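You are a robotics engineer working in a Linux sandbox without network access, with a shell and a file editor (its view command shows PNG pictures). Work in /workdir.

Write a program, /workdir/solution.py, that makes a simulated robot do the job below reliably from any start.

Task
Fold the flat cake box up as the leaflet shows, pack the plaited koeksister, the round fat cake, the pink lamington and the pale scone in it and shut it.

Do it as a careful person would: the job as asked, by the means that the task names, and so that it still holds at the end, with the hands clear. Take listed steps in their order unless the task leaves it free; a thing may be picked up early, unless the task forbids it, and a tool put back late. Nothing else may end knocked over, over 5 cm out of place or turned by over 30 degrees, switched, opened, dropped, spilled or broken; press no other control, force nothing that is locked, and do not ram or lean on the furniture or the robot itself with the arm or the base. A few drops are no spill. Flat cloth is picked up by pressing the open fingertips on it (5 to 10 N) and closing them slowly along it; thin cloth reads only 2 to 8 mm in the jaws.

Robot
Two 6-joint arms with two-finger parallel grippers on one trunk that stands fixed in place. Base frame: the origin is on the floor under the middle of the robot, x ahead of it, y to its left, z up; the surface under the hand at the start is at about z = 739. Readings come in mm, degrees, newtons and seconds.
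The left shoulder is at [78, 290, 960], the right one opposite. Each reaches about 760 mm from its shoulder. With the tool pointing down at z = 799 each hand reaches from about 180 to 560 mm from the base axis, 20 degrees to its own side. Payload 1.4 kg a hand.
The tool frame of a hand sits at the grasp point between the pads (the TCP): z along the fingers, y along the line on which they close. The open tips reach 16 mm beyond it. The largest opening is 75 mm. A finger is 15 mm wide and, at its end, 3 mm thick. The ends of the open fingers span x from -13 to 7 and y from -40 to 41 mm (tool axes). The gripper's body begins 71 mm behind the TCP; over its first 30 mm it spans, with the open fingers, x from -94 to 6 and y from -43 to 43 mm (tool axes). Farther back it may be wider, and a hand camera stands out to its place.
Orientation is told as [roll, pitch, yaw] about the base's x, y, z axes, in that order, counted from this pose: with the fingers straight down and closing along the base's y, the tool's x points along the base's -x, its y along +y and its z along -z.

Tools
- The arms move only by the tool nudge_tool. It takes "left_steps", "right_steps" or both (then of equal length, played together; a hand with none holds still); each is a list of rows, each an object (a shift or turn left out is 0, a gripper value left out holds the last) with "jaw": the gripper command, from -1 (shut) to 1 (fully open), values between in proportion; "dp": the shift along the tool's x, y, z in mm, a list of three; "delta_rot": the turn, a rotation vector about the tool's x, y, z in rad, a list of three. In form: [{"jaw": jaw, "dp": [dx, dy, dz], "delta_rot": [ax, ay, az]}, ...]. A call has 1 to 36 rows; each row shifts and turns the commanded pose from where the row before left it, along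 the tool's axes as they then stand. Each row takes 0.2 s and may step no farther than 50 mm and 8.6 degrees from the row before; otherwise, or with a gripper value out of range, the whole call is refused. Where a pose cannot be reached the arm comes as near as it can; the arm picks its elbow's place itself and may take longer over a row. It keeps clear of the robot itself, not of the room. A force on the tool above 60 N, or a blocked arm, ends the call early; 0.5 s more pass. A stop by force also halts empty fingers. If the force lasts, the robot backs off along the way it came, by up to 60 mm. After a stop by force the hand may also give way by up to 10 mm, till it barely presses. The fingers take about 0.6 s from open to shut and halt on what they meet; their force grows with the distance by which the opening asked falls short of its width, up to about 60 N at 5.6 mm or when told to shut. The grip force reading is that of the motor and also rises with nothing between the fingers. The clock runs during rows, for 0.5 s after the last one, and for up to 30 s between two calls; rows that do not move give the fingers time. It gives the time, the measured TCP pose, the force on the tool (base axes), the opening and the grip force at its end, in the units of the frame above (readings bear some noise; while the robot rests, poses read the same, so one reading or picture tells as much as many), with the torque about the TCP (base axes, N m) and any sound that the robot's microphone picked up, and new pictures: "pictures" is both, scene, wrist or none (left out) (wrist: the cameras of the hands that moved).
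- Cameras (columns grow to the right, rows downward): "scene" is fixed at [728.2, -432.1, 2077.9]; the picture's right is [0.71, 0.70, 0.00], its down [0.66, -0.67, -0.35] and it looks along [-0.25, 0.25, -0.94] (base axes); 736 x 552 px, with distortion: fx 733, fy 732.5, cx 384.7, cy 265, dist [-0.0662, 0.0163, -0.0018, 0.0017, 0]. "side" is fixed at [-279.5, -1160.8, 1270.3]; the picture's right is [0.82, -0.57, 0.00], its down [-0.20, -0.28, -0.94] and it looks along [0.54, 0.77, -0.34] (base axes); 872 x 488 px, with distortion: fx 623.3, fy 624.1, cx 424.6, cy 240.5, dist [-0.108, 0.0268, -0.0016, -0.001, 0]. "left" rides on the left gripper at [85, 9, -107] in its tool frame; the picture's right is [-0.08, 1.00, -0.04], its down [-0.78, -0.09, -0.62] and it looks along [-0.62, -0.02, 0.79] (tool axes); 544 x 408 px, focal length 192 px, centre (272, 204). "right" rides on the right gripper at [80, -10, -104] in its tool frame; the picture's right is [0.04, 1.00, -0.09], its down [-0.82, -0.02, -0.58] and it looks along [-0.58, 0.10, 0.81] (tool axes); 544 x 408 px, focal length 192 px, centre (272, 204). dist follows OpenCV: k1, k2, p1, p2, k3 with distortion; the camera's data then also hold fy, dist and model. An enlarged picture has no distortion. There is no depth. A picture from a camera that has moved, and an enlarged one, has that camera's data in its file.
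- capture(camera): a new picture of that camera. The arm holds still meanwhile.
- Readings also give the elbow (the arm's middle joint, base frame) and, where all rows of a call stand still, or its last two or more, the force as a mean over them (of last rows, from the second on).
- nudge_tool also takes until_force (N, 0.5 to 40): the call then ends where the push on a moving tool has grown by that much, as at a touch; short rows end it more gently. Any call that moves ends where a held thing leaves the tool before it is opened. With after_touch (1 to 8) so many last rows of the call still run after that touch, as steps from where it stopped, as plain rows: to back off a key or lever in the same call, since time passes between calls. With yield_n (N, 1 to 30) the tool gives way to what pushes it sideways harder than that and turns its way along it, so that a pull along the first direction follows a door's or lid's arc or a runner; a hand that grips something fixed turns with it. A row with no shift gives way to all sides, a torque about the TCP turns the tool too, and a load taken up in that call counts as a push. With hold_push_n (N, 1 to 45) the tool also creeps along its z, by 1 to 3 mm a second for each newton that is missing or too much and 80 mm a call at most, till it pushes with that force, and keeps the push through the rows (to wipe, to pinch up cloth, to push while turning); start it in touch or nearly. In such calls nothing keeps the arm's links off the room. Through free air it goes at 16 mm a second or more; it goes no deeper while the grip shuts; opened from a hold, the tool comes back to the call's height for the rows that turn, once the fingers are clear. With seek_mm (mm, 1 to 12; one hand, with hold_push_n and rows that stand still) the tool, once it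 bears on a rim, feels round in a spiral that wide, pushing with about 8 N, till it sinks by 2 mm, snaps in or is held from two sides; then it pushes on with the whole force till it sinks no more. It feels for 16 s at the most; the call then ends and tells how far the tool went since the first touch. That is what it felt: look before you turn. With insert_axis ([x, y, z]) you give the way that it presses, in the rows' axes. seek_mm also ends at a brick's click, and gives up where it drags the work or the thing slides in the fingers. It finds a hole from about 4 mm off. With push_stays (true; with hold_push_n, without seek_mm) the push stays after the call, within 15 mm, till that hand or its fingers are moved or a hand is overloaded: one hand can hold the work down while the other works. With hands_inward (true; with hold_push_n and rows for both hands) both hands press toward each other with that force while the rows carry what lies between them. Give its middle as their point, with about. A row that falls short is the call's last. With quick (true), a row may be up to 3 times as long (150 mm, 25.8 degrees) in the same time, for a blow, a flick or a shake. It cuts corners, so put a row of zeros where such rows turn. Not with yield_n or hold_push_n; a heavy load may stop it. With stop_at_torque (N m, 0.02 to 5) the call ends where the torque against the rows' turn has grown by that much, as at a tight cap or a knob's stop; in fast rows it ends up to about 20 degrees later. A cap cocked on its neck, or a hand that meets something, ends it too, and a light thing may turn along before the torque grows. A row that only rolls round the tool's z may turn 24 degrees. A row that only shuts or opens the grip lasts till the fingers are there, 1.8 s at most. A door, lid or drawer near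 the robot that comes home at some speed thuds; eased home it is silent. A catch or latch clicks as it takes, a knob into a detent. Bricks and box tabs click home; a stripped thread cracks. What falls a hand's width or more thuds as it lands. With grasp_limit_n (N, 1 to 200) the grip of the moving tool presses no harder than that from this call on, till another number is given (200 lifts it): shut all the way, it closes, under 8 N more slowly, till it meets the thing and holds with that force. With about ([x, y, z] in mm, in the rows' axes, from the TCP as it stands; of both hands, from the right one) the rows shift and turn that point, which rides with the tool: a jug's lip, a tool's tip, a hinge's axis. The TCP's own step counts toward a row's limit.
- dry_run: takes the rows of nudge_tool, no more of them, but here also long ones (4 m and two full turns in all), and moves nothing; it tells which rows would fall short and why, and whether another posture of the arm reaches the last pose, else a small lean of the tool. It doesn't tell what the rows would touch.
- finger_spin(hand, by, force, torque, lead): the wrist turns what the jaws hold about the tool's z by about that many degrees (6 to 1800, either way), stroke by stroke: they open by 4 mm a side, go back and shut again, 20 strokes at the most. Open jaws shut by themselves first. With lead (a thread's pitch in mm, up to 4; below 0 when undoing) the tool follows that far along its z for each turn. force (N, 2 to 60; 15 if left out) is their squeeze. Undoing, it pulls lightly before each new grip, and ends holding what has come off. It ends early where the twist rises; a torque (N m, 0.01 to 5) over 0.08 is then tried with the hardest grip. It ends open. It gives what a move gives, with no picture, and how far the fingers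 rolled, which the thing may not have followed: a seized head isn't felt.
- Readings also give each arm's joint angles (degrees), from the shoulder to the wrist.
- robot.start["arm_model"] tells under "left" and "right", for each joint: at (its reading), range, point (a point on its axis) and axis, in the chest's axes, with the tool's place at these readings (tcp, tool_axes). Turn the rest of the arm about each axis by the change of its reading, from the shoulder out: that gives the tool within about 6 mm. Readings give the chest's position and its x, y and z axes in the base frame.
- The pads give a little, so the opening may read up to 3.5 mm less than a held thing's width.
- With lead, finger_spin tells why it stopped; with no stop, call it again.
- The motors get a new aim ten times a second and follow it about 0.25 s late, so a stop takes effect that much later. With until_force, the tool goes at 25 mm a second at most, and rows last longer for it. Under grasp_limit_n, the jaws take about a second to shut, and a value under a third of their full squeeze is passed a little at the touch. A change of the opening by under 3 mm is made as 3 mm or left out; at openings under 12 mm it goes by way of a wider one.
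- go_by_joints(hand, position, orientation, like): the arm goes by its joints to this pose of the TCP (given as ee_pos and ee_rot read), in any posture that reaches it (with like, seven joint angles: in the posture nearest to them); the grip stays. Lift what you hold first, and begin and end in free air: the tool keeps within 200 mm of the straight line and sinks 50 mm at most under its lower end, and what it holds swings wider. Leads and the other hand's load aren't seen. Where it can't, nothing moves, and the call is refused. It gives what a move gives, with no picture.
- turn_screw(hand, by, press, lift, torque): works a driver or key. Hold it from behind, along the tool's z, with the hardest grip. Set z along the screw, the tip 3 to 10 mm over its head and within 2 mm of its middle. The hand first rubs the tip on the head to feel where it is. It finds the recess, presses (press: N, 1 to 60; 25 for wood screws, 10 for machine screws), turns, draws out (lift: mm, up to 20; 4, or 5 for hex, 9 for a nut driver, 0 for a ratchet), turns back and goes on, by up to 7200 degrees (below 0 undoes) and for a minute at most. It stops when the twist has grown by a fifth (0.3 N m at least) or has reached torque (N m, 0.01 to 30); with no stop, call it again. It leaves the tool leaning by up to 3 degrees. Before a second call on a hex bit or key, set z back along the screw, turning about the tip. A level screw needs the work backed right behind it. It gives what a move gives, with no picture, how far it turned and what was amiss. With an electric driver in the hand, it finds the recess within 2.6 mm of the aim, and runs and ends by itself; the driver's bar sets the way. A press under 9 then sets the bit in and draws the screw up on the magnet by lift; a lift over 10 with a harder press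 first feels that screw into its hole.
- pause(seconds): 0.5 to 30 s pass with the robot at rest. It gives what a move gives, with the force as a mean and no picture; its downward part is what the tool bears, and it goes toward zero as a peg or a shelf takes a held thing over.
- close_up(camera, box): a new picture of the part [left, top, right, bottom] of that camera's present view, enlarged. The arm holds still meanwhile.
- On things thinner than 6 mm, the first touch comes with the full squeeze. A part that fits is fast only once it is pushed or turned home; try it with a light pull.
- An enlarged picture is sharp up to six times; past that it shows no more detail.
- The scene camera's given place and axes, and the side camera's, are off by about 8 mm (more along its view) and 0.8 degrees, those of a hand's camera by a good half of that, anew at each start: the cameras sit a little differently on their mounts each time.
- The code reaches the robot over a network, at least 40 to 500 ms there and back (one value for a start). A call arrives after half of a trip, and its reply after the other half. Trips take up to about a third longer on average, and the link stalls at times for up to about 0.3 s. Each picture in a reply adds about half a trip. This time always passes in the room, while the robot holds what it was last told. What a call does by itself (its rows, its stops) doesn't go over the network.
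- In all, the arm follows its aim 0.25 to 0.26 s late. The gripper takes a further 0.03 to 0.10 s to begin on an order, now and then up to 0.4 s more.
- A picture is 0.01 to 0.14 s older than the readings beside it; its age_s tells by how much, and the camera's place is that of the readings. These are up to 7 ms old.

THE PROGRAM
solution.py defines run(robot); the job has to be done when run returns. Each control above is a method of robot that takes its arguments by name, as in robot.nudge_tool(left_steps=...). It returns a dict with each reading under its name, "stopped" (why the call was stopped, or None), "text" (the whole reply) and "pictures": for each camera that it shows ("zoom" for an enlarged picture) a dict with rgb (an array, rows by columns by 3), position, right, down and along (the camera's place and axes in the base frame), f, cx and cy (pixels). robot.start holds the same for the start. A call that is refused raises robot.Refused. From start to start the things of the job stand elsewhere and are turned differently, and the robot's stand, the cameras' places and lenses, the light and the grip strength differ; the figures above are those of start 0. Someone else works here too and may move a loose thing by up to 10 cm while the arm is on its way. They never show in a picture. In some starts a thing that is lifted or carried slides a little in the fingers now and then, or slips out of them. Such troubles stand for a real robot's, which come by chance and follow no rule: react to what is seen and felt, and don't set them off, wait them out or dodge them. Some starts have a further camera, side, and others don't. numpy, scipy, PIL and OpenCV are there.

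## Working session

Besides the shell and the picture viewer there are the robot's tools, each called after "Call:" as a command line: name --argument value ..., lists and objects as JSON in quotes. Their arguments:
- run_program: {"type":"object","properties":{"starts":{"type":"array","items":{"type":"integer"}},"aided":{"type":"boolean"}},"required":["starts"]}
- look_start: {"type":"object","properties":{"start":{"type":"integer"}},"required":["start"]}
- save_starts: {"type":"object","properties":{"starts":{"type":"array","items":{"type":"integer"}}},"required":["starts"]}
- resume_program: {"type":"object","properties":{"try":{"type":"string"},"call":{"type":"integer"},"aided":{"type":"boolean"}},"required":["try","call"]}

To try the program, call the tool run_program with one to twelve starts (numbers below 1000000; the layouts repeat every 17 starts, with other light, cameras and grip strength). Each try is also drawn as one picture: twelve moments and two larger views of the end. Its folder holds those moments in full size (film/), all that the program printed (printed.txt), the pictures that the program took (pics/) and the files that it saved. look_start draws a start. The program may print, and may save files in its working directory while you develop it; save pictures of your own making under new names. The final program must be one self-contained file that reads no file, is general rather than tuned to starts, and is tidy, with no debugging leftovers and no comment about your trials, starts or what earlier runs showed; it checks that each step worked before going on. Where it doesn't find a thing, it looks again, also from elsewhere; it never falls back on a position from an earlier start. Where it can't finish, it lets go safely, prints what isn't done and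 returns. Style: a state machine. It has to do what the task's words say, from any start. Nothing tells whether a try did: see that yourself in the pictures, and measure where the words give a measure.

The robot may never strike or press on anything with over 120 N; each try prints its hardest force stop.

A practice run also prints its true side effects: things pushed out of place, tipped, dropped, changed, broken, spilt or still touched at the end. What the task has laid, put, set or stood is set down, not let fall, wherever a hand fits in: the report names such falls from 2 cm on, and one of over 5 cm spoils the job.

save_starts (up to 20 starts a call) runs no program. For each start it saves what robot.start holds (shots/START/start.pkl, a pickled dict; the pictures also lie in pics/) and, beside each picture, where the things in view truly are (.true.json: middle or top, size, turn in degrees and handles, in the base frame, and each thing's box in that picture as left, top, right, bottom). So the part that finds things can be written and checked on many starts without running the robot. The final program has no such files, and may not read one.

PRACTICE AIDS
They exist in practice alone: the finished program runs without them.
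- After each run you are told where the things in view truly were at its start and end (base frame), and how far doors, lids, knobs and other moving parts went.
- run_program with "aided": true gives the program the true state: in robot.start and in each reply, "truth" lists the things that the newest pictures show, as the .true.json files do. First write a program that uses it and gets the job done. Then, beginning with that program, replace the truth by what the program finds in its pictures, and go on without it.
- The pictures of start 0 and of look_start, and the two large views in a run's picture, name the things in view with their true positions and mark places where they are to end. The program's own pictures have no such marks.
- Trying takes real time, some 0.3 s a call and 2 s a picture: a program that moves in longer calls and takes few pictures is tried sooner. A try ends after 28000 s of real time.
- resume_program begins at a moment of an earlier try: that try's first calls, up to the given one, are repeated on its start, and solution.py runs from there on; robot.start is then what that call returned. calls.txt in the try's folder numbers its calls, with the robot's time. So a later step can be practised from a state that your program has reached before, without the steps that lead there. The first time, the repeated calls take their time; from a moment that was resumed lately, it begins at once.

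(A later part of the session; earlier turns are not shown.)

```bash
cd /workdir; cat dev/k1_geom.py dev/k2_vision.py
```

```text
import itertools
from collections import namedtuple

import cv2
import numpy as np
from scipy import ndimage
from scipy.optimize import least_squares
from scipy.spatial.distance import cdist
from scipy.spatial.transform import Rotation

# ---------------------------------------------------------------- geometry

X, Y, Z = np.eye(3)
TOOL_DOWN = np.diag([-1.0, 1.0, -1.0])


def unit(v):
    v = np.asarray(v, float)
    return v / (np.linalg.norm(v, axis=-1, keepdims=True) + 1e-12)


def sind(a):
    return np.sin(np.radians(a))


def cosd(a):
    return np.cos(np.radians(a))


def wrap(a):
    return (a + 180.0) % 360.0 - 180.0


def bearing(v):
    return np.degrees(np.arctan2(v[1], v[0]))


def heading(a):
    return np.array([cosd(a), sind(a), 0.0])


def cross(a, b):
    return np.array([a[1] * b[2] - a[2] * b[1], a[2] * b[0] - a[0] * b[2], a[0] * b[1] - a[1] * b[0]])


def rotvec(v):
    return cv2.Rodrigues(np.asarray(v, float))[0]


def turn(axis, degrees):
    return rotvec(np.asarray(axis, float) * np.radians(degrees))


def log_rot(R):
    return Rotation.from_matrix(R).as_rotvec()


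def pose(R=np.eye(3), p=(0, 0, 0)):
    T = np.eye(4)
    T[:3, :3], T[:3, 3] = R, p
    return T


def inv(T):
    return pose(T[:3, :3].T, -T[:3, :3].T @ T[:3, 3])


def apply(T, points):
    return np.asarray(points, float) @ T[:3, :3].T + T[:3, 3]


def about(point, axis, degrees):
    R = turn(axis, degrees)
    return pose(R, np.asarray(point, float) - R @ point)


def shifted(T, by):
    return pose(T[:3, :3], T[:3, 3] + by)


def small_pose(v):
    """Pose from a shift in mm and a rotation vector in degrees."""
    return pose(rotvec(np.radians(v[3:6])), v[:3])


def blend(A, B, s):
    R = A[:3, :3] @ rotvec(s * log_rot(A[:3, :3].T @ B[:3, :3]))
    return pose(R, (1 - s) * A[:3, 3] + s * B[:3, 3])


def gap(A, B):
    """Distance in mm and angle in degrees between two poses."""
    cosine = (np.trace(A[:3, :3].T @ B[:3, :3]) - 1) / 2
    return np.linalg.norm(A[:3, 3] - B[:3, 3]), np.degrees(np.arccos(np.clip(cosine, -1, 1)))


# ---------------------------------------------------------------- arm kinematics

ARM_FOOT = {"left": np.array([60.0, 300.0, 960.0]), "right": np.array([60.0, -300.0, 960.0])}
SHOULDER_OUT, UPPER_ARM, FOREARM, FOREARM_RISE, WRIST, HAND, HAND_OFFSET = 20.0, 264.0, 245.0, 60.0, 74.0, 166.3, 44.0
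JOINT_LOW = np.array([-145.0, -88.0, 20.0, -88.0, -88.0, -118.0])
JOINT_HIGH = np.array([145.0, 118.0, 175.0, 88.0, 88.0, 118.0])


def forward(side, q):
    """Tool pose, joint points and joint axes at the joint angles q."""
    out = heading(q[0])
    normal = cross(Z, out)

    def link(angle):
        return sind(angle) * out + cosd(angle) * Z

    shoulder = ARM_FOOT[side] + SHOULDER_OUT * out
    elbow = shoulder + UPPER_ARM * link(q[1])
    pitch = elbow + FOREARM * link(q[1] + q[2]) + FOREARM_RISE * link(q[1] + q[2] - 90)
    lean = q[1] + q[2] + q[3]
    wrist = pitch + WRIST * link(lean)
    swing = link(lean + 90)
    z = turn(swing, q[4]) @ link(lean)
    x = turn(z, q[5]) @ swing
    T = pose(np.array([x, cross(z, x), z]).T, wrist + HAND * z + HAND_OFFSET * x)
    return T, np.array([ARM_FOOT[side], shoulder, elbow, pitch, wrist, wrist]), np.array([Z, normal, normal, normal, swing, z])


def inverse(side, T):
    """Joint angles for a tool pose, and their least distance from a limit (negative: out of reach)."""
    x, z = T[:3, 0], T[:3, 2]
    wrist = T[:3, 3] - HAND * z - HAND_OFFSET * x - ARM_FOOT[side]
    q0 = bearing(wrist)
    out = heading(q0)
    lean = np.degrees(np.arctan2(z @ out, z[2])) % 360
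    along, swing = sind(lean) * out + cosd(lean) * Z, cosd(lean) * out - sind(lean) * Z
    q4 = np.degrees(np.arctan2(cross(along, z) @ swing, along @ z))
    q5 = np.degrees(np.arctan2(cross(swing, x) @ z, swing @ x))
    pitch = wrist - WRIST * along - SHOULDER_OUT * out
    span, fore = np.linalg.norm(pitch), np.hypot(FOREARM, FOREARM_RISE)
    bend = np.arccos(np.clip((span ** 2 - UPPER_ARM ** 2 - fore ** 2) / (2 * UPPER_ARM * fore), -1, 1))
    q1 = np.degrees(np.arctan2(pitch @ out, pitch[2]) - np.arctan2(fore * np.sin(bend), UPPER_ARM + fore * np.cos(bend)))
    q2 = np.degrees(bend + np.arctan2(FOREARM_RISE, FOREARM))
    q = np.array([q0, q1, q2, wrap(lean - q1 - q2), q4, q5])
    return q, min((q - JOINT_LOW).min(), (JOINT_HIGH - q).min()) - max(0.0, span - UPPER_ARM - fore)


def weight_torques(side, q):
    """Rough torque of the arm's own weight about each joint, in N m."""
    _, points, axes = forward(side, q)
    middles = np.array([points[0], *((points[1:4] + points[2:5]) / 2), points[4], points[4] + 75 * axes[5]])
    weights = 9.81e-3 * np.array([0, 1.3, 0.85, 0.46, 0.35, 0.7])
    levers = np.cumsum((weights[:, None] * middles)[::-1], 0)[::-1] - np.cumsum(weights[::-1])[::-1, None] * points
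    return levers[:, 0] * axes[:, 1] - levers[:, 1] * axes[:, 0]


def beads(a, b, radius, step):
    """A row of balls (x, y, z, radius) from a to b."""
    count = int(np.linalg.norm(np.subtract(b, a)) / step) + 2
    return np.c_[np.linspace(a, b, count), np.full(count, radius)]


def finger_balls():
    """One finger, its pad in the plane y = 0."""
    rows = []
    for z in (14.7, 12, 9, 5.5, 2, -2, -6, -11, -17, -24, -32, -41, -50, -60):
        radius = np.interp(-z, (-16, 8, 48, 70), (1.2, 3.2, 10, 10))
        heel = np.interp(-z, (-16, 28, 42), (-5, -55, -94))
        rows.append(beads((6 - radius, radius, z), (heel + radius, radius, z), radius, max(3.5, 1.5 * radius)))
    return np.concatenate(rows)


FINGER_BALLS = finger_balls()
PALM_BALLS = np.concatenate([beads((-84, y, -80), (-4, y, -80), 11, 16) for y in (-33, -11, 11, 33)]
                            + [beads((-44, 0, -110), (-44, 0, -175), 31, 20), beads((-84, 0, -92), (-84, 0, -105), 13, 20)])


def hand_balls(opening, camera):
    finger = FINGER_BALLS + (0, opening / 2, 0, 0)
    eye = camera[:3, 3] - 12 * camera[:3, 2]
    return np.concatenate([finger, finger * (1, -1, 1, 1), PALM_BALLS, beads((-15, 0, -125), eye, 7, 12), [[*eye, 18]]])


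def arm_balls(side, q, hand):
    """Balls that fill the whole arm at the joint angles q."""
    T, points, axes = forward(side, q)
    rise = FOREARM_RISE * (sind(q[1] + q[2] - 90) * heading(q[0]) + cosd(q[1] + q[2] - 90) * Z)
    return np.concatenate([np.c_[apply(T, hand[:, :3]), hand[:, 3]],
                           beads(points[4] - 55 * axes[4], points[4] - 72 * axes[4], 33, 30),
                           beads(points[3] - 8 * axes[3], points[3] + 8 * axes[3], 36, 30),
                           beads(points[2] + rise, points[3], 31, 25), beads(points[1], points[2], 42, 40)])


def ball_gap(a, b):
    return (cdist(a[:, :3], b[:, :3]) - a[:, 3:] - b[:, 3]).min()


# ---------------------------------------------------------------- the box

# Box frame: origin on the table under the middle of the bottom, y toward the front wall, x along that wall.
CARD = 3.0
SIDE_X, WALL_Y, EAR_Y, HEIGHT = 86.5, 81.5, 78.3, 51.0
LID_X, LID_Y, FLAP_Y = 82.3, -132.7, -284.6


def box_panels():
    """Each panel's parent, hinge point, hinge axis and outline in the flat blank."""
    def both(half):
        return half + [(-x, y) for x, y in reversed(half)]

    panels = {
        "bottom": (None, (0, 0), X, both([(SIDE_X, -WALL_Y), (SIDE_X, WALL_Y)])),
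        "front": ("bottom", (0, WALL_Y), X, both([(87.5, WALL_Y), (87.5, 132.5)])),
        "top": ("front", (0, 132.5), X, both([(83.5, 132.5), (83.5, 139.3)])),
        "inner": ("top", (0, 139.3), X, both([(83.5, 139.3), (80.3, 188), (64.3, 188), (62.5, 190.8), (31.5, 190.8),
                                              (29.6, 188)])),
        "back": ("bottom", (0, -WALL_Y), -X, both([(86.2, LID_Y), (86.2, -WALL_Y)])),
        "lid": ("back", (0, LID_Y), -X, both([(LID_X, FLAP_Y), (LID_X, LID_Y)])),
        "flap": ("lid", (0, FLAP_Y), -X, both([(65.5, -326.5), (77, FLAP_Y)])),
    }
    halves = {
        "side": ("bottom", (SIDE_X, 0), -Y, [(SIDE_X, -EAR_Y), (137.2, -EAR_Y), (137.2, EAR_Y), (SIDE_X, EAR_Y)]),
        "front ear": ("side", (0, EAR_Y), X, [(89, EAR_Y), (135.1, EAR_Y), (135.1, 118.2), (125, 137.8), (89, 137.8)]),
        "back ear": ("side", (0, -EAR_Y), -X, [(89.3, -135.7), (125, -135.7), (135.1, -115.7), (135.1, -EAR_Y),
                                               (89.3, -EAR_Y)]),
        "wing": ("lid", (LID_X, 0), -Y, [(LID_X, -277.2), (124.5, -261), (124.5, -185), (116, -168.6), (107.6, -155.4),
                                         (99, -145.2), (90.4, -139.7), (LID_X, -138)]),
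    }
    for name, (parent, point, axis, outline) in halves.items():
        for sign, tag in ((1, "far "), (-1, "near ")):
            panels[tag + name] = (tag + parent if parent == "side" else parent, (sign * point[0], point[1]),
                                  axis * (1, sign, 1), [(sign * x, y) for x, y in outline][::sign])
    return {name: (parent, np.array([*point, CARD / 2]), axis, np.array(outline, float))
            for name, (parent, point, axis, outline) in panels.items()}


PANELS = box_panels()
SLOTS = [np.array([(a, 72.8), (a, 77.2), (a + 36, 77.2), (a + 36, 72.8)]) for a in (29.3, -65.3)]


def panel_poses(folds):
    """Where each panel of the flat blank goes in the box frame, for creases folded by these angles."""
    poses = {}
    for name, (parent, point, axis, _) in PANELS.items():
        poses[name] = poses[parent] if parent else np.eye(4)
        if folds.get(name):
            poses[name] = poses[name] @ about(point, axis, folds[name])
    return poses


class Box:
    """Where the box lies and how far each crease is folded."""

    def __init__(self, where):
        self.pose = where
        self.folds = dict.fromkeys(PANELS, 0.0)

    def frames(self):
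        return {name: self.pose @ T for name, T in panel_poses(self.folds).items()}

    def points(self, margin=0.0):
        """Points along the panels' edges, spread out level by a margin."""
        points = np.concatenate([apply(T, lifted(outline_samples(PANELS[name][3], 30)[0], CARD)) for name, T in self.frames().items()])
        return points + margin * unit((points - points.mean(0)) * (1, 1, 0))

    def blocks(self):
        blocks = {}
        for name, frame in self.frames().items():
            low, high = PANELS[name][3].min(0), PANELS[name][3].max(0)
            blocks[name] = Block(frame @ pose(p=(*(low + high) / 2, CARD / 2)), np.r_[high - low, CARD] / 2)
        return blocks


def lifted(points, z):
    return np.c_[points, np.broadcast_to(z, len(points))]


def outline_samples(outline, step):
    """Points along an outline that runs counter-clockwise, with their outward normals."""
    points, normals = [], []
    for a, b in zip(outline, np.roll(outline, -1, 0)):
        count = int(np.linalg.norm(b - a) / step)
        for s in (np.arange(count) + 0.5) / max(count, 1):
            points.append(a + s * (b - a))
            normals.append(unit([b[1] - a[1], a[0] - b[0]]))
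    return np.array(points), np.array(normals)


def within(outline, points):
    a, b = outline[:, None], np.roll(outline, -1, 0)[:, None]
    spans = (a[..., 1] > points[:, 1]) != (b[..., 1] > points[:, 1])
    x = a[..., 0] + (points[:, 1] - a[..., 1]) * (b[..., 0] - a[..., 0]) / (b[..., 1] - a[..., 1] + 1e-12)
    return (spans & (points[:, 0] < x)).sum(0) % 2 == 1


def blank_rim(step=4.0):
    """Points on the outer edge of the flat blank, with their outward normals."""
    points, normals = map(np.concatenate, zip(*(outline_samples(panel[3], step) for panel in PANELS.values())))
    free = np.ones(len(points), bool)
    for panel, out in itertools.product(PANELS.values(), (1.0, 4.0, 8.0)):
        free &= ~within(panel[3], points + out * normals)
    return points[free], normals[free]


RIM, RIM_NORMALS = blank_rim()


# ---------------------------------------------------------------- pictures

EDGE_BIAS = 0.25


class View:
    """A picture with its camera model; pose takes camera axes (right, down, along) to the room."""

    def __init__(self, picture, palette=None):
        self.rgb, self.palette = np.asarray(picture["rgb"], np.float32), palette
        self.focal = np.array([picture["f"], picture.get("fy", picture["f"])], float)
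        self.centre = np.array([picture["cx"], picture["cy"]], float) - 0.5
        self.distortion = np.array(picture.get("dist", np.zeros(5)), float)
        axes = Rotation.from_matrix(np.array([picture[k] for k in ("right", "down", "along")]).T).as_matrix()
        self.pose = pose(axes, picture["position"])

    def project(self, points, camera=None):
        p = apply(inv(self.pose if camera is None else camera), points)
        depth = np.maximum(p[..., 2], 1.0)
        x, y = p[..., 0] / depth, p[..., 1] / depth
        if self.distortion.any():
            k1, k2, p1, p2, k3 = self.distortion
            r = np.minimum(x * x + y * y, 1.6)
            gain = 1 + k1 * r + k2 * r ** 2 + k3 * r ** 3
            x, y = x * gain + 2 * p1 * x * y + p2 * (r + 2 * x * x), y * gain + p1 * (r + 2 * y * y) + 2 * p2 * x * y
        return np.stack([x, y], -1) * self.focal + self.centre

    def shows(self, pixels, margin=2):
        size = np.array(self.rgb.shape[1::-1])
        return ((pixels >= margin) & (pixels <= size - 1 - margin)).all(-1)

    def sample(self, pixels, image=None):
        grid = np.clip(pixels, -9, 9999).astype(np.float32)
        grid = grid[None] if grid.ndim == 2 else grid
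        values = cv2.remap(self.rgb if image is None else image, grid[..., 0], grid[..., 1], cv2.INTER_LINEAR)
        return values[0] if np.ndim(pixels) == 2 else values


def chroma(rgb):
    """Redness and blueness against green, whatever the brightness."""
    logs = np.log(np.asarray(rgb, np.float32) + 6.0)
    return np.stack([logs[..., 0] - logs[..., 1], logs[..., 2] - logs[..., 1]], -1)


class Palette:
    """The chroma of the card and the redness of the green table, as one camera shows them."""

    def __init__(self, card, table):
        self.card, self.table = np.asarray(card), table

    @classmethod
    def of_blank(cls, view, camera):
        """From a picture of the flat blank, whose camera is roughly posed in the box frame."""
        inner, outer = (view.project(lifted(RIM + out * RIM_NORMALS, CARD), camera) for out in (-30, 20))
        inner, outer = (chroma(view.sample(pixels))[view.shows(pixels)] for pixels in (inner, outer))
        if min(len(inner), len(outer)) < 20:
            raise Trouble("the flat box is out of view")
        warmth = inner[:, 0] - inner[:, 1]
        card = np.median(inner[warmth >= np.percentile(warmth, 80) - 0.1], 0)
        return cls(card, min(np.percentile(outer[:, 0], 30), card[0] - 0.24))

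    def is_table(self, tint):
        return tint[..., 0] < (self.table + self.card[0] - 0.12) / 2

    def is_card(self, tint):
        warmth, own = tint[..., 0] - tint[..., 1], self.card[0] - self.card[1]
        return (warmth > max(0.55 * own, own - 0.18)) & (tint[..., 0] > self.card[0] - 0.14)

    def is_dough(self, tint):
        redder, bluer = np.moveaxis(tint - self.card, -1, 0)
        return (redder > 0.1) & (redder - bluer > 0.3)

    def is_icing(self, tint):
        redder, bluer = np.moveaxis(tint - self.card, -1, 0)
        return (redder > 0.02) & (bluer > 0.16)


class Plan:
    """A picture laid onto the level z, rows along x and columns along y."""

    def __init__(self, view, z, low=(-200, -1000), high=(1200, 750), cell=4.0):
        x, y = np.meshgrid(np.arange(low[0], high[0], cell), np.arange(low[1], high[1], cell), indexing="ij")
        self.cell, self.points = cell, np.stack([x, y, np.full(x.shape, z)], -1)
        pixels = view.project(self.points)
        self.shown = view.shows(pixels)
        self.rgb = cv2.GaussianBlur(view.sample(pixels), (0, 0), 0.8)
        self.tint = chroma(self.rgb)

    def match(self, inside, outside, outlines, angles, depths=(32, 20), face=None):
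        """The pose at which outlines best part two masks, and how well (1 at best); face limits this to one side."""
        half = int((np.linalg.norm(np.concatenate(outlines), axis=1).max() + depths[1]) / self.cell) + 1
        grid = np.stack(np.meshgrid(*[np.arange(-half, half + 1) * self.cell] * 2, indexing="ij"), -1)
        shape = ndimage.binary_closing(np.any([within(o, grid.reshape(-1, 2)) for o in outlines], 0).reshape(grid.shape[:2]))
        inner = shape & (ndimage.distance_transform_edt(shape) * self.cell <= depths[0])
        outer = ~shape & (ndimage.distance_transform_edt(~shape) * self.cell <= depths[1])
        if face is not None:
            outer &= grid @ face > 0
        pattern = (inner / inner.sum() - outer / outer.sum()).astype(np.float32) / 2
        signed = (inside.astype(np.float32) - outside) * self.shown
        best = (None, -1.0)
        for angle in angles:
            turned = cv2.warpAffine(pattern, cv2.getRotationMatrix2D((half, half), angle, 1), pattern.shape)
            _, score, _, (column, row) = cv2.minMaxLoc(cv2.matchTemplate(signed, turned, cv2.TM_CCORR))
            if score > best[1]:
                best = (pose(turn(Z, angle), self.points[row + half, column + half]), score)
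        return best


def search_blank(view, z):
    """Rough pose of the flat blank on the level z, and how well it matches."""
    plan = Plan(view, z)
    middle = plan.shown & (np.abs(plan.points[..., :2] - (520, -100)) < (230, 420)).all(-1)
    red, blue = np.moveaxis(plan.tint - np.median(plan.tint[middle & (plan.tint[..., 0] < np.percentile(plan.tint[middle, 0], 40))], 0), -1, 0)
    return plan.match((red > 0.18) & (blue < 0.02) & (plan.tint[..., 0] - plan.tint[..., 1] > 0.17), red < 0.1,
                      [panel[3] for panel in PANELS.values()], range(0, 360, 3))


def align_roughly(view, camera, pivot):
    """Turn the camera (posed in the box frame) about the pivot till the blank's outline fits best."""
    tint = chroma(cv2.GaussianBlur(view.rgb, (0, 0), 1.0))
    palette = Palette.of_blank(view, camera)
    signed = cv2.GaussianBlur(palette.is_card(tint).astype(np.float32) - palette.is_table(tint), (0, 0), 2.0)
    inner, outer = (lifted(RIM[::3] + out * RIM_NORMALS[::3], CARD) for out in (-5, 5))
    trials = [pose(p=pivot) @ small_pose(np.r_[0, 0, 0, angles]) @ pose(p=-pivot) @ camera
              for angles in itertools.product(np.arange(-8, 8.1, 2), repeat=3)]
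    return max(trials, key=lambda trial: (view.sample(view.project(inner, trial), signed)
                                          - view.sample(view.project(outer, trial), signed)).sum())


def rim_matches(view, camera, reach):
    """Where the flat blank's edge shows, near where the camera (posed in the box frame) expects it."""
    facing = ((camera[:2, 3] - RIM) * RIM_NORMALS).sum(1) > 0
    points = lifted(RIM, np.where(facing, 0.0, CARD))
    pixels = view.project(points, camera)
    along = unit(view.project(points + lifted(RIM_NORMALS[:, ::-1] * (-1, 1), 0.0), camera) - pixels)
    normals = along[:, ::-1] * (-1, 1)
    offsets = np.arange(-reach - 4, reach + 4.1, 0.5)
    lines = pixels[:, None] + offsets[:, None] * normals[:, None]
    rgb, shown = view.sample(lines), view.shows(lines, 1)
    tint = chroma(ndimage.uniform_filter1d(rgb, 5, axis=1))
    palette = Palette.of_blank(view, camera)
    step = ((shown & palette.is_card(tint))[:, :-10] & (shown & palette.is_table(tint))[:, 10:]
            & (tint[:, :-10, 0] - tint[:, 10:, 0] > 0.45 * (palette.card[0] - palette.table)))
    slope = -ndimage.gaussian_filter1d(2 * rgb[..., 0] - rgb[..., 1], 1.6, axis=1, order=1)[:, 5:-5]
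    best = np.clip(np.argmax(slope * step, 1), 1, slope.shape[1] - 2)
    rows = np.arange(len(points))
    a, b, c = slope[rows, best - 1], slope[rows, best], slope[rows, best + 1]
    good = step[rows, best] & (b >= a) & (b >= c) & (b > 1)
    found = offsets[best + 5] + EDGE_BIAS + 0.25 * (a - c) / np.minimum(a - 2 * b + c, -1e-6)
    return points[good], (pixels + found[:, None] * normals)[good], normals[good]


def slid(v):
    """Pose from a level shift in mm and a turn about the upright in degrees."""
    return pose(turn(Z, v[2]), (v[0], v[1], 0))


def fit_camera_to_blank(view, camera, reaches=(14, 8, 4, 3), level=False):
    """The camera's pose in the box frame, from a rough one, or None; with level, its height and tilt are known."""
    def moved(v):
        return slid(v) @ camera if level else camera @ small_pose(v)

    def misses(v):
        return np.r_[((view.project(points, moved(v)) - pixels) * normals).sum(1), v / 40]

    for reach in reaches:
        points, pixels, normals = rim_matches(view, camera, reach)
        if len(points) < 70:
            return None
        fit = least_squares(misses, np.zeros(3 if level else 6), loss="soft_l1" if reach > 6 else "cauchy", f_scale=reach / 6)
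        camera = moved(fit.x)
    log('  rim',len(points),int((np.abs(fit.fun) < 1.0).sum()))
    return camera if (np.abs(fit.fun) < 1.0).mean() > 0.8 else None
```

```bash
cd /workdir; cat dev/k3_motion.py
```

```text
# ---------------------------------------------------------------- moving the arms

SIDES = ("left", "right")
TIP = np.array([0.5, 0.0, 16.0])
FULL_OPENING, FULL_GRIP = 75.0, 200
JOINT_GIVE = np.degrees(1 / np.array([80.0, 80.0, 80.0, 12.0, 12.0, 11.0]))
JOINT_PLAY = np.array([0.1, 0.37, 0.25, 0.25, 0.27, 0.2])
LOOKOUT_BEARINGS = {"left": (-40, -20, 0), "right": (-100, -75, -50, -25, 0, 25)}
PLATFORM_CORNER = np.array([168.0, 873.0])
ERROR_MEAN = np.r_[np.zeros(6), 0.05, 0.04, 0.45, 0.6, 0, 0, 0, 0, -0.8, 0, np.zeros(6)]
ERROR_SPREAD = np.r_[0.3, 0.7, 0.7, 2, 2, 3, 0.03, 0.03, 0.15, 0.3, 15, 15, 10, 0.4, 0.7, 1.5, 3, 3, 3, 0.35, 0.35, 0.35]

# A place on a hand's way: its true pose, its opening (None: as before), and the force with which a part of it pushes.
Step = namedtuple("Step", "pose opening force part", defaults=(None, (0, 0, 0), TIP))
Block = namedtuple("Block", "pose half")


class Trouble(Exception):
    """A step did not work out."""


class OutOfReach(Trouble):
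    """A step wasn't begun, as the arm can't take it."""


def attitude(back, pitch=0.0, roll=0.0):
    """Tool axes with the camera side toward the bearing back; pitch swings the tips away from that side."""
    return turn(Z, back + 180) @ TOOL_DOWN @ turn(X, roll) @ turn(Y, -pitch)


def placed(R, point, part=TIP):
    """The tool pose that puts this part of the hand at the point."""
    return pose(R, np.asarray(point, float) - R @ part)


def backed(T, distance):
    return shifted(T, -distance * T[:3, 2])


def block_gap(balls, blocks):
    if not blocks:
        return np.inf
    poses, halves = map(np.array, zip(*blocks))
    over = np.abs((balls[None, :, :3] - poses[:, None, :3, 3]) @ poses[:, :3, :3]) - halves[:, None]
    return (np.linalg.norm(np.maximum(over, 0), axis=2) + np.minimum(over.max(2), 0) - balls[:, 3]).min()


def hidden(eye, balls, points):
    """Which of the points the balls hide from the eye."""
    rays, middles = unit(points - eye), balls[:, :3] - eye
    along = rays @ middles.T
    return ((along > balls[:, 3]) & ((middles ** 2).sum(1) - along ** 2 < balls[:, 3] ** 2)).any(1)


class Arm:
    """One arm: what it reads, what it was last told, and how its readings differ from the truth."""

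    def __init__(self, side, reply):
        self.side = side
        self.note(reply)
        self.opening = FULL_OPENING
        self.play, self.droop = JOINT_PLAY, np.zeros(6)
        self.halt()
        self.told_mount = inv(self.reading) @ View(reply["pictures"][side]).pose
        self.sightings, self.tips = [], []
        self.set_errors(np.zeros(len(ERROR_SPREAD)))

    def set_errors(self, errors):
        """Joint offsets, sag of the joints, and misplacement of the arm's foot and of its camera."""
        self.errors = errors
        values = ERROR_MEAN + errors * ERROR_SPREAD
        self.offsets, self.sag = values[:6], np.r_[0, values[6:10], 0]
        self.foot = pose(p=ARM_FOOT[self.side]) @ small_pose(values[10:16]) @ pose(p=-ARM_FOOT[self.side])
        self.mount = self.told_mount @ small_pose(values[16:22])

    def note(self, reply):
        R = Rotation.from_euler("xyz", reply[self.side + "_ee_rot"], degrees=True).as_matrix() @ TOOL_DOWN
        self.reading = pose(R, reply[self.side + "_ee_pos"])
        self.q = inverse(self.side, self.reading)[0]
        self.force = np.array(reply[self.side + "_wrist_force"], float)
        self.width, self.grip = reply[self.side + "_width"], reply[self.side + "_grasp_force"]

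    def halt(self):
        """After a stop, the motors aim at where they are."""
        self.command, self.aim, self.lead = self.reading, self.q, np.zeros(6)

    def true(self, q, load=0.0):
        """The true pose of the tool at these joint readings."""
        return self.foot @ forward(self.side, q + self.offsets + self.sag * (weight_torques(self.side, q) - load))[0]

    @property
    def pose(self):
        return self.true(self.q, (self.aim - self.q) / JOINT_GIVE)

    def joints(self, step):
        """The joint readings to aim at for a step, and their least distance from a limit."""
        true = inv(self.foot) @ step.pose
        q, margin = inverse(self.side, true)
        aim = q - self.offsets - self.sag * weight_torques(self.side, q)
        if np.any(step.force):
            _, points, axes = forward(self.side, q)
            aim += (JOINT_GIVE + self.sag) * (np.cross(axes, apply(true, step.part) - points) @ step.force) / 1000
        spare = min((aim - JOINT_LOW).min(), (JOINT_HIGH - aim).min())
        return np.clip(aim, JOINT_LOW, JOINT_HIGH), spare if margin > -6 else min(spare, margin)

    def aim_at(self, step):
        if self.joints(Step(step.pose))[1] < -1.5:
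            raise Trouble("the %s arm can't reach %s" % (self.side, step.pose[:3, 3].round()))
        return self.joints(step)[0]

    def row(self, aim, opening):
        """The row that takes the joints to aim, leading each by what its friction holds back."""
        self.lead = np.clip(self.lead + 1.5 * (aim - self.aim), self.droop - self.play, self.droop + self.play)
        command = forward(self.side, aim + self.lead)[0]
        step = inv(self.command) @ command
        self.command, self.aim, self.opening = command, aim, opening
        return {"dp": step[:3, 3].tolist(), "delta_rot": log_rot(step[:3, :3]).tolist(),
                "jaw": float(np.clip(2 * opening / FULL_OPENING - 1, -1, 1))}

    def balls(self, q, opening):
        true = q + self.offsets + self.sag * weight_torques(self.side, q)
        balls = arm_balls(self.side, true, hand_balls(opening, self.mount))
        return np.c_[apply(self.foot, balls[:, :3]), balls[:, 3]]

    def body_gap(self, balls):
        """How far the arm keeps from the plate that it stands on, and its hand from its upper link."""
        over = apply(inv(self.foot), balls[:-8, :3])[:, ::2] - PLATFORM_CORNER
        return min((np.linalg.norm(np.maximum(over, 0), axis=1) + np.minimum(over.max(1), 0) - balls[:-8, 3]).min(),
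                   2 * ball_gap(balls[:-23], balls[-8:]))


class Rig:
    """Both arms and the cameras."""

    def __init__(self, robot):
        self.robot = robot
        self.reply = robot.start
        self.arms = {side: Arm(side, robot.start) for side in SIDES}
        self.left, self.right = self.arms["left"], self.arms["right"]
        self.cameras = {name: View(robot.start["pictures"][name]) for name in ("scene", *SIDES)}

    def other(self, arm):
        return self.left if arm is self.right else self.right

    def call(self, tool, **arguments):
        self.reply = getattr(self.robot, tool)(**arguments)
        if "left_ee_pos" in self.reply:
            for arm in self.arms.values():
                arm.note(self.reply)
        return self.reply

    def play(self, arm, stops, speed, rest=0, **options):
        """Take an arm through stops (six joints and the opening), at no more than speed mm a row."""
        path = [np.r_[arm.aim, arm.opening]]
        for stop in stops:
            fine = np.linspace(path[-1], stop, 9)
            poses = [forward(arm.side, q)[0] for q in fine]
            costs = np.cumsum([0] + [max(np.divide(gap(a, b), (speed, min(7.2, speed / 2)))) + 1e-6
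                                     for a, b in zip(poses, poses[1:])])
            shares = np.interp(np.linspace(0, costs[-1], int(costs[-1]) + 2)[1:], costs, np.linspace(0, 1, 9))
            path += list(fine[0] + shares[:, None] * (stop - fine[0]))
        path = path[1:] + path[-1:] * rest
        for first in range(0, len(path), 36):
            rows = [arm.row(stop[:6], stop[6]) for stop in path[first:first + 36]]
            reply = self.call("nudge_tool", **{arm.side + "_steps": rows}, **options)
            if reply["stopped"] or "out of reach" in reply["text"]:
                arm.halt()
                raise Trouble("the %s arm stopped: %s" % (arm.side, reply["stopped"] or "out of reach"))

    def move(self, arm, steps, speed=25.0, opening=None, rest=0, **options):
        """Take a hand through steps along straight lines; an opening given here holds from the start and for all."""
        arm.opening = arm.opening if opening is None else opening
        stops = [np.r_[arm.aim, arm.opening]]
        for step in steps:
            a, b = forward(arm.side, stops[-1])[0], forward(arm.side, arm.aim_at(step))[0]
            count = int(max(np.divide(gap(a, b), (0.97 * speed, 0.97 * min(7.2, speed / 2))))) + 1
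            goal = step.opening if opening is None and step.opening is not None else stops[-1][6]
            stops += [np.r_[inverse(arm.side, blend(a, b, s))[0], stops[-1][6] + s * (goal - stops[-1][6])]
                      for s in np.arange(1, count + 1) / count]
        self.play(arm, stops[1:] or stops, speed, rest, **options)

    def guide(self, arm, steps, strain=30.0, **options):
        """Take a hand through steps against a light load, making up each time for how far it has stayed behind."""
        boost = arm.aim - arm.q
        for step in steps:
            goal = arm.aim_at(step)
            self.play(arm, [np.r_[goal + boost, arm.opening if step.opening is None else step.opening]], 12, **options)
            boost += 0.8 * (goal - arm.q)
            log('  strain',gap(forward(arm.side, arm.aim)[0], arm.reading)[0],'lag',gap(forward(arm.side, goal)[0], arm.reading)[0])
            if gap(forward(arm.side, goal + boost)[0], arm.reading)[0] > strain:
                self.play(arm, [np.r_[arm.q, arm.opening]], 12)
                raise Trouble("something holds the %s hand back" % arm.side)

    def wait(self, seconds):
        self.call("pause", seconds=seconds)

    def look(self, name, points=None):
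        """A new picture from a camera, enlarged to the part that shows these points."""
        camera = self.cameras[name]
        if name in SIDES:
            camera.pose = self.arms[name].pose @ self.arms[name].mount
        if points is None:
            picture = self.call("capture", camera=name)["pictures"][name]
        else:
            size = np.array(camera.rgb.shape[1::-1])
            pixels = np.clip(camera.project(points), 0, size)
            half = size / 2 * max(0.15, (np.ptp(pixels, axis=0) / size).max())
            middle = np.clip((pixels.min(0) + pixels.max(0)) / 2, half, size - half)
            part = np.r_[middle - half, middle + half].round().astype(int).tolist()
            picture = self.call("close_up", camera=name, box=part)["pictures"]["zoom"]
        view = View(picture, camera.palette)
        view.pose = camera.pose
        return view


class Room:
    """What the arms must keep clear of, and the ways round it."""

    MARGIN = 22.0

    def __init__(self, rig, box):
        self.rig, self.box = rig, box
        self.fixtures = {}
        self.random = np.random.default_rng(0)

    def blocks(self, without=()):
        return [block for name, block in {**self.fixtures, **self.box.blocks()}.items() if name not in without]

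    def gauge(self, arm, opening, without=()):
        """A function that tells how far the arm, at given joints, is from everything but the named panels."""
        other = self.rig.other(arm)
        neighbour = other.balls(other.q, other.width)
        neighbour = neighbour[(neighbour[:, 3] > 6) | (np.arange(len(neighbour)) % 4 == 0)]
        blocks = self.blocks(without)

        def clearance(q):
            balls = arm.balls(q, opening)
            return min(block_gap(balls, blocks), (balls[:, 2] - balls[:, 3]).min() - self.box.pose[2, 3],
                       ball_gap(balls, neighbour) - 10, arm.body_gap(balls) - 5)
        return clearance

    def detours(self, arm, start, goal):
        """Lists of joint stops between start and goal, the plainest first."""
        def raised(q, height):
            return inverse(arm.side, shifted(forward(arm.side, q)[0], height * Z))[0]

        yield []
        for height in (35, 70, 120, 190):
            yield [raised((start + goal) / 2, height)]
            yield [raised(start, height)]
            yield [raised(goal, height)]
            yield [raised(start, height), raised(goal, height)]
        for _ in range(120):
            ends = [raised(q, self.random.uniform(0, 200)) for q in (start, goal)]
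            yield [q + self.random.normal(0, (15, 15, 15, 25, 25, 20)) for q in ends]

    def route(self, arm, goal, opening):
        """Joint stops that lead to the goal; the margin tapers off toward ends that are close to something."""
        clearance = self.gauge(arm, opening)
        ends = np.array([clearance(arm.aim), clearance(goal)])
        best = (-np.inf, None)
        for vias in self.detours(arm, arm.aim, goal):
            stops = np.array([arm.aim, *(np.clip(q, JOINT_LOW + 2, JOINT_HIGH - 2) for q in vias), goal])
            lengths = np.cumsum([0, *np.linalg.norm(np.diff(stops, axis=0) * (6, 4, 5, 3, 3, 2), axis=1)])
            worst = np.inf
            for s in self.random.permutation(np.arange(8, lengths[-1], 16)):
                need = min(self.MARGIN, *(ends - 3 + 0.15 * np.maximum(np.array([s, lengths[-1] - s]) - 40, 0)))
                worst = min(worst, clearance(np.array([np.interp(s, lengths, joint) for joint in stops.T])) - need)
                if worst <= best[0]:
                    break
            if worst > best[0]:
                best = (worst, stops[1:])
            if worst >= 0:
                break
        if best[0] < -10:
            raise Trouble("the %s arm finds no free way" % arm.side)
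        return best[1]

    def go(self, arm, step, speed=42.0, **options):
        """Take a hand through free air to a step, slowing down at the end."""
        *stops, goal = self.route(arm, arm.aim_at(step), max(arm.width, step.opening or 0))
        back = [arm.aim, *stops][-1] - goal
        stops += [goal + back * min(0.5, degrees / (np.abs(back).max() + 1e-9)) for degrees in (3, 1, 0)]
        arm.opening = arm.opening if step.opening is None else step.opening
        self.rig.play(arm, [np.r_[q, arm.opening] for q in stops], speed, **options)

    def ease(self, arm, steps, without=()):
        """How comfortably the arm can take these steps; below 0 it can't. The fingers may touch anything."""
        plans = [arm.joints(step) for step in steps]
        ease = min(margin for _, margin in plans)
        if ease < 0:
            return ease - 100
        other = self.rig.other(arm)
        neighbour = other.balls(other.q, other.width)
        blocks = self.blocks(without)
        raised = [block for block in blocks if block.pose[2, 3] > self.box.pose[2, 3] + 2 * CARD]
        for step, (aim, _) in zip(steps, plans):
            balls, asked = (arm.balls(q, step.opening or 0) for q in (arm.joints(Step(step.pose))[0], aim))
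            fingers, body = np.split(balls, [2 * len(FINGER_BALLS)])
            ease = min(ease, max(0.5, 8 + block_gap(fingers, raised)))
            ease = min(ease, arm.body_gap(balls) - 6, arm.body_gap(asked) - 6, ball_gap(balls, neighbour) - 12,
                       2 * block_gap(body, blocks) - 4, 2 * ((body[:, 2] - body[:, 3]).min() - self.box.pose[2, 3]) - 10)
        return ease

    def lookout(self, arm, points):
        """A step to wait at, where the arm hides few of the points from the scene camera and its own camera shows many."""
        camera, eye = self.rig.cameras[arm.side], self.rig.cameras["scene"].pose[:3, 3]
        choices = []
        for towards, out, z, swing, pitch in itertools.product(LOOKOUT_BEARINGS[arm.side], (170, 240), (935, 1010),
                                                               (-70, -35, 0, 35, 70), (5, 30)):
            T = placed(attitude(towards + 180 + swing, pitch), ARM_FOOT[arm.side] * (1, 1, 0) + out * heading(towards) + z * Z)
            step = Step(arm.foot @ T, FULL_OPENING)
            q, margin = arm.joints(step)
            if margin > 5:
                balls, lens = arm.balls(q, FULL_OPENING), step.pose @ arm.mount
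                seen = camera.shows(camera.project(points, lens), 12) & ~hidden(lens[:3, 3], balls + (0, 0, 0, 2), points)
                choices.append((seen.mean() - 4 * hidden(eye, balls + (0, 0, 0, 15), points).mean()
                                - np.linalg.norm(lens[:3, 3] - points.mean(0)) / 1000 - np.abs(q - arm.aim).max() / 500, step))
        for _, step in sorted(choices, key=lambda choice: -choice[0]):
            if self.gauge(arm, FULL_OPENING)(arm.joints(step)[0]) > 30:
                return step
        raise Trouble("the %s arm has no room to stand aside" % arm.side)
```

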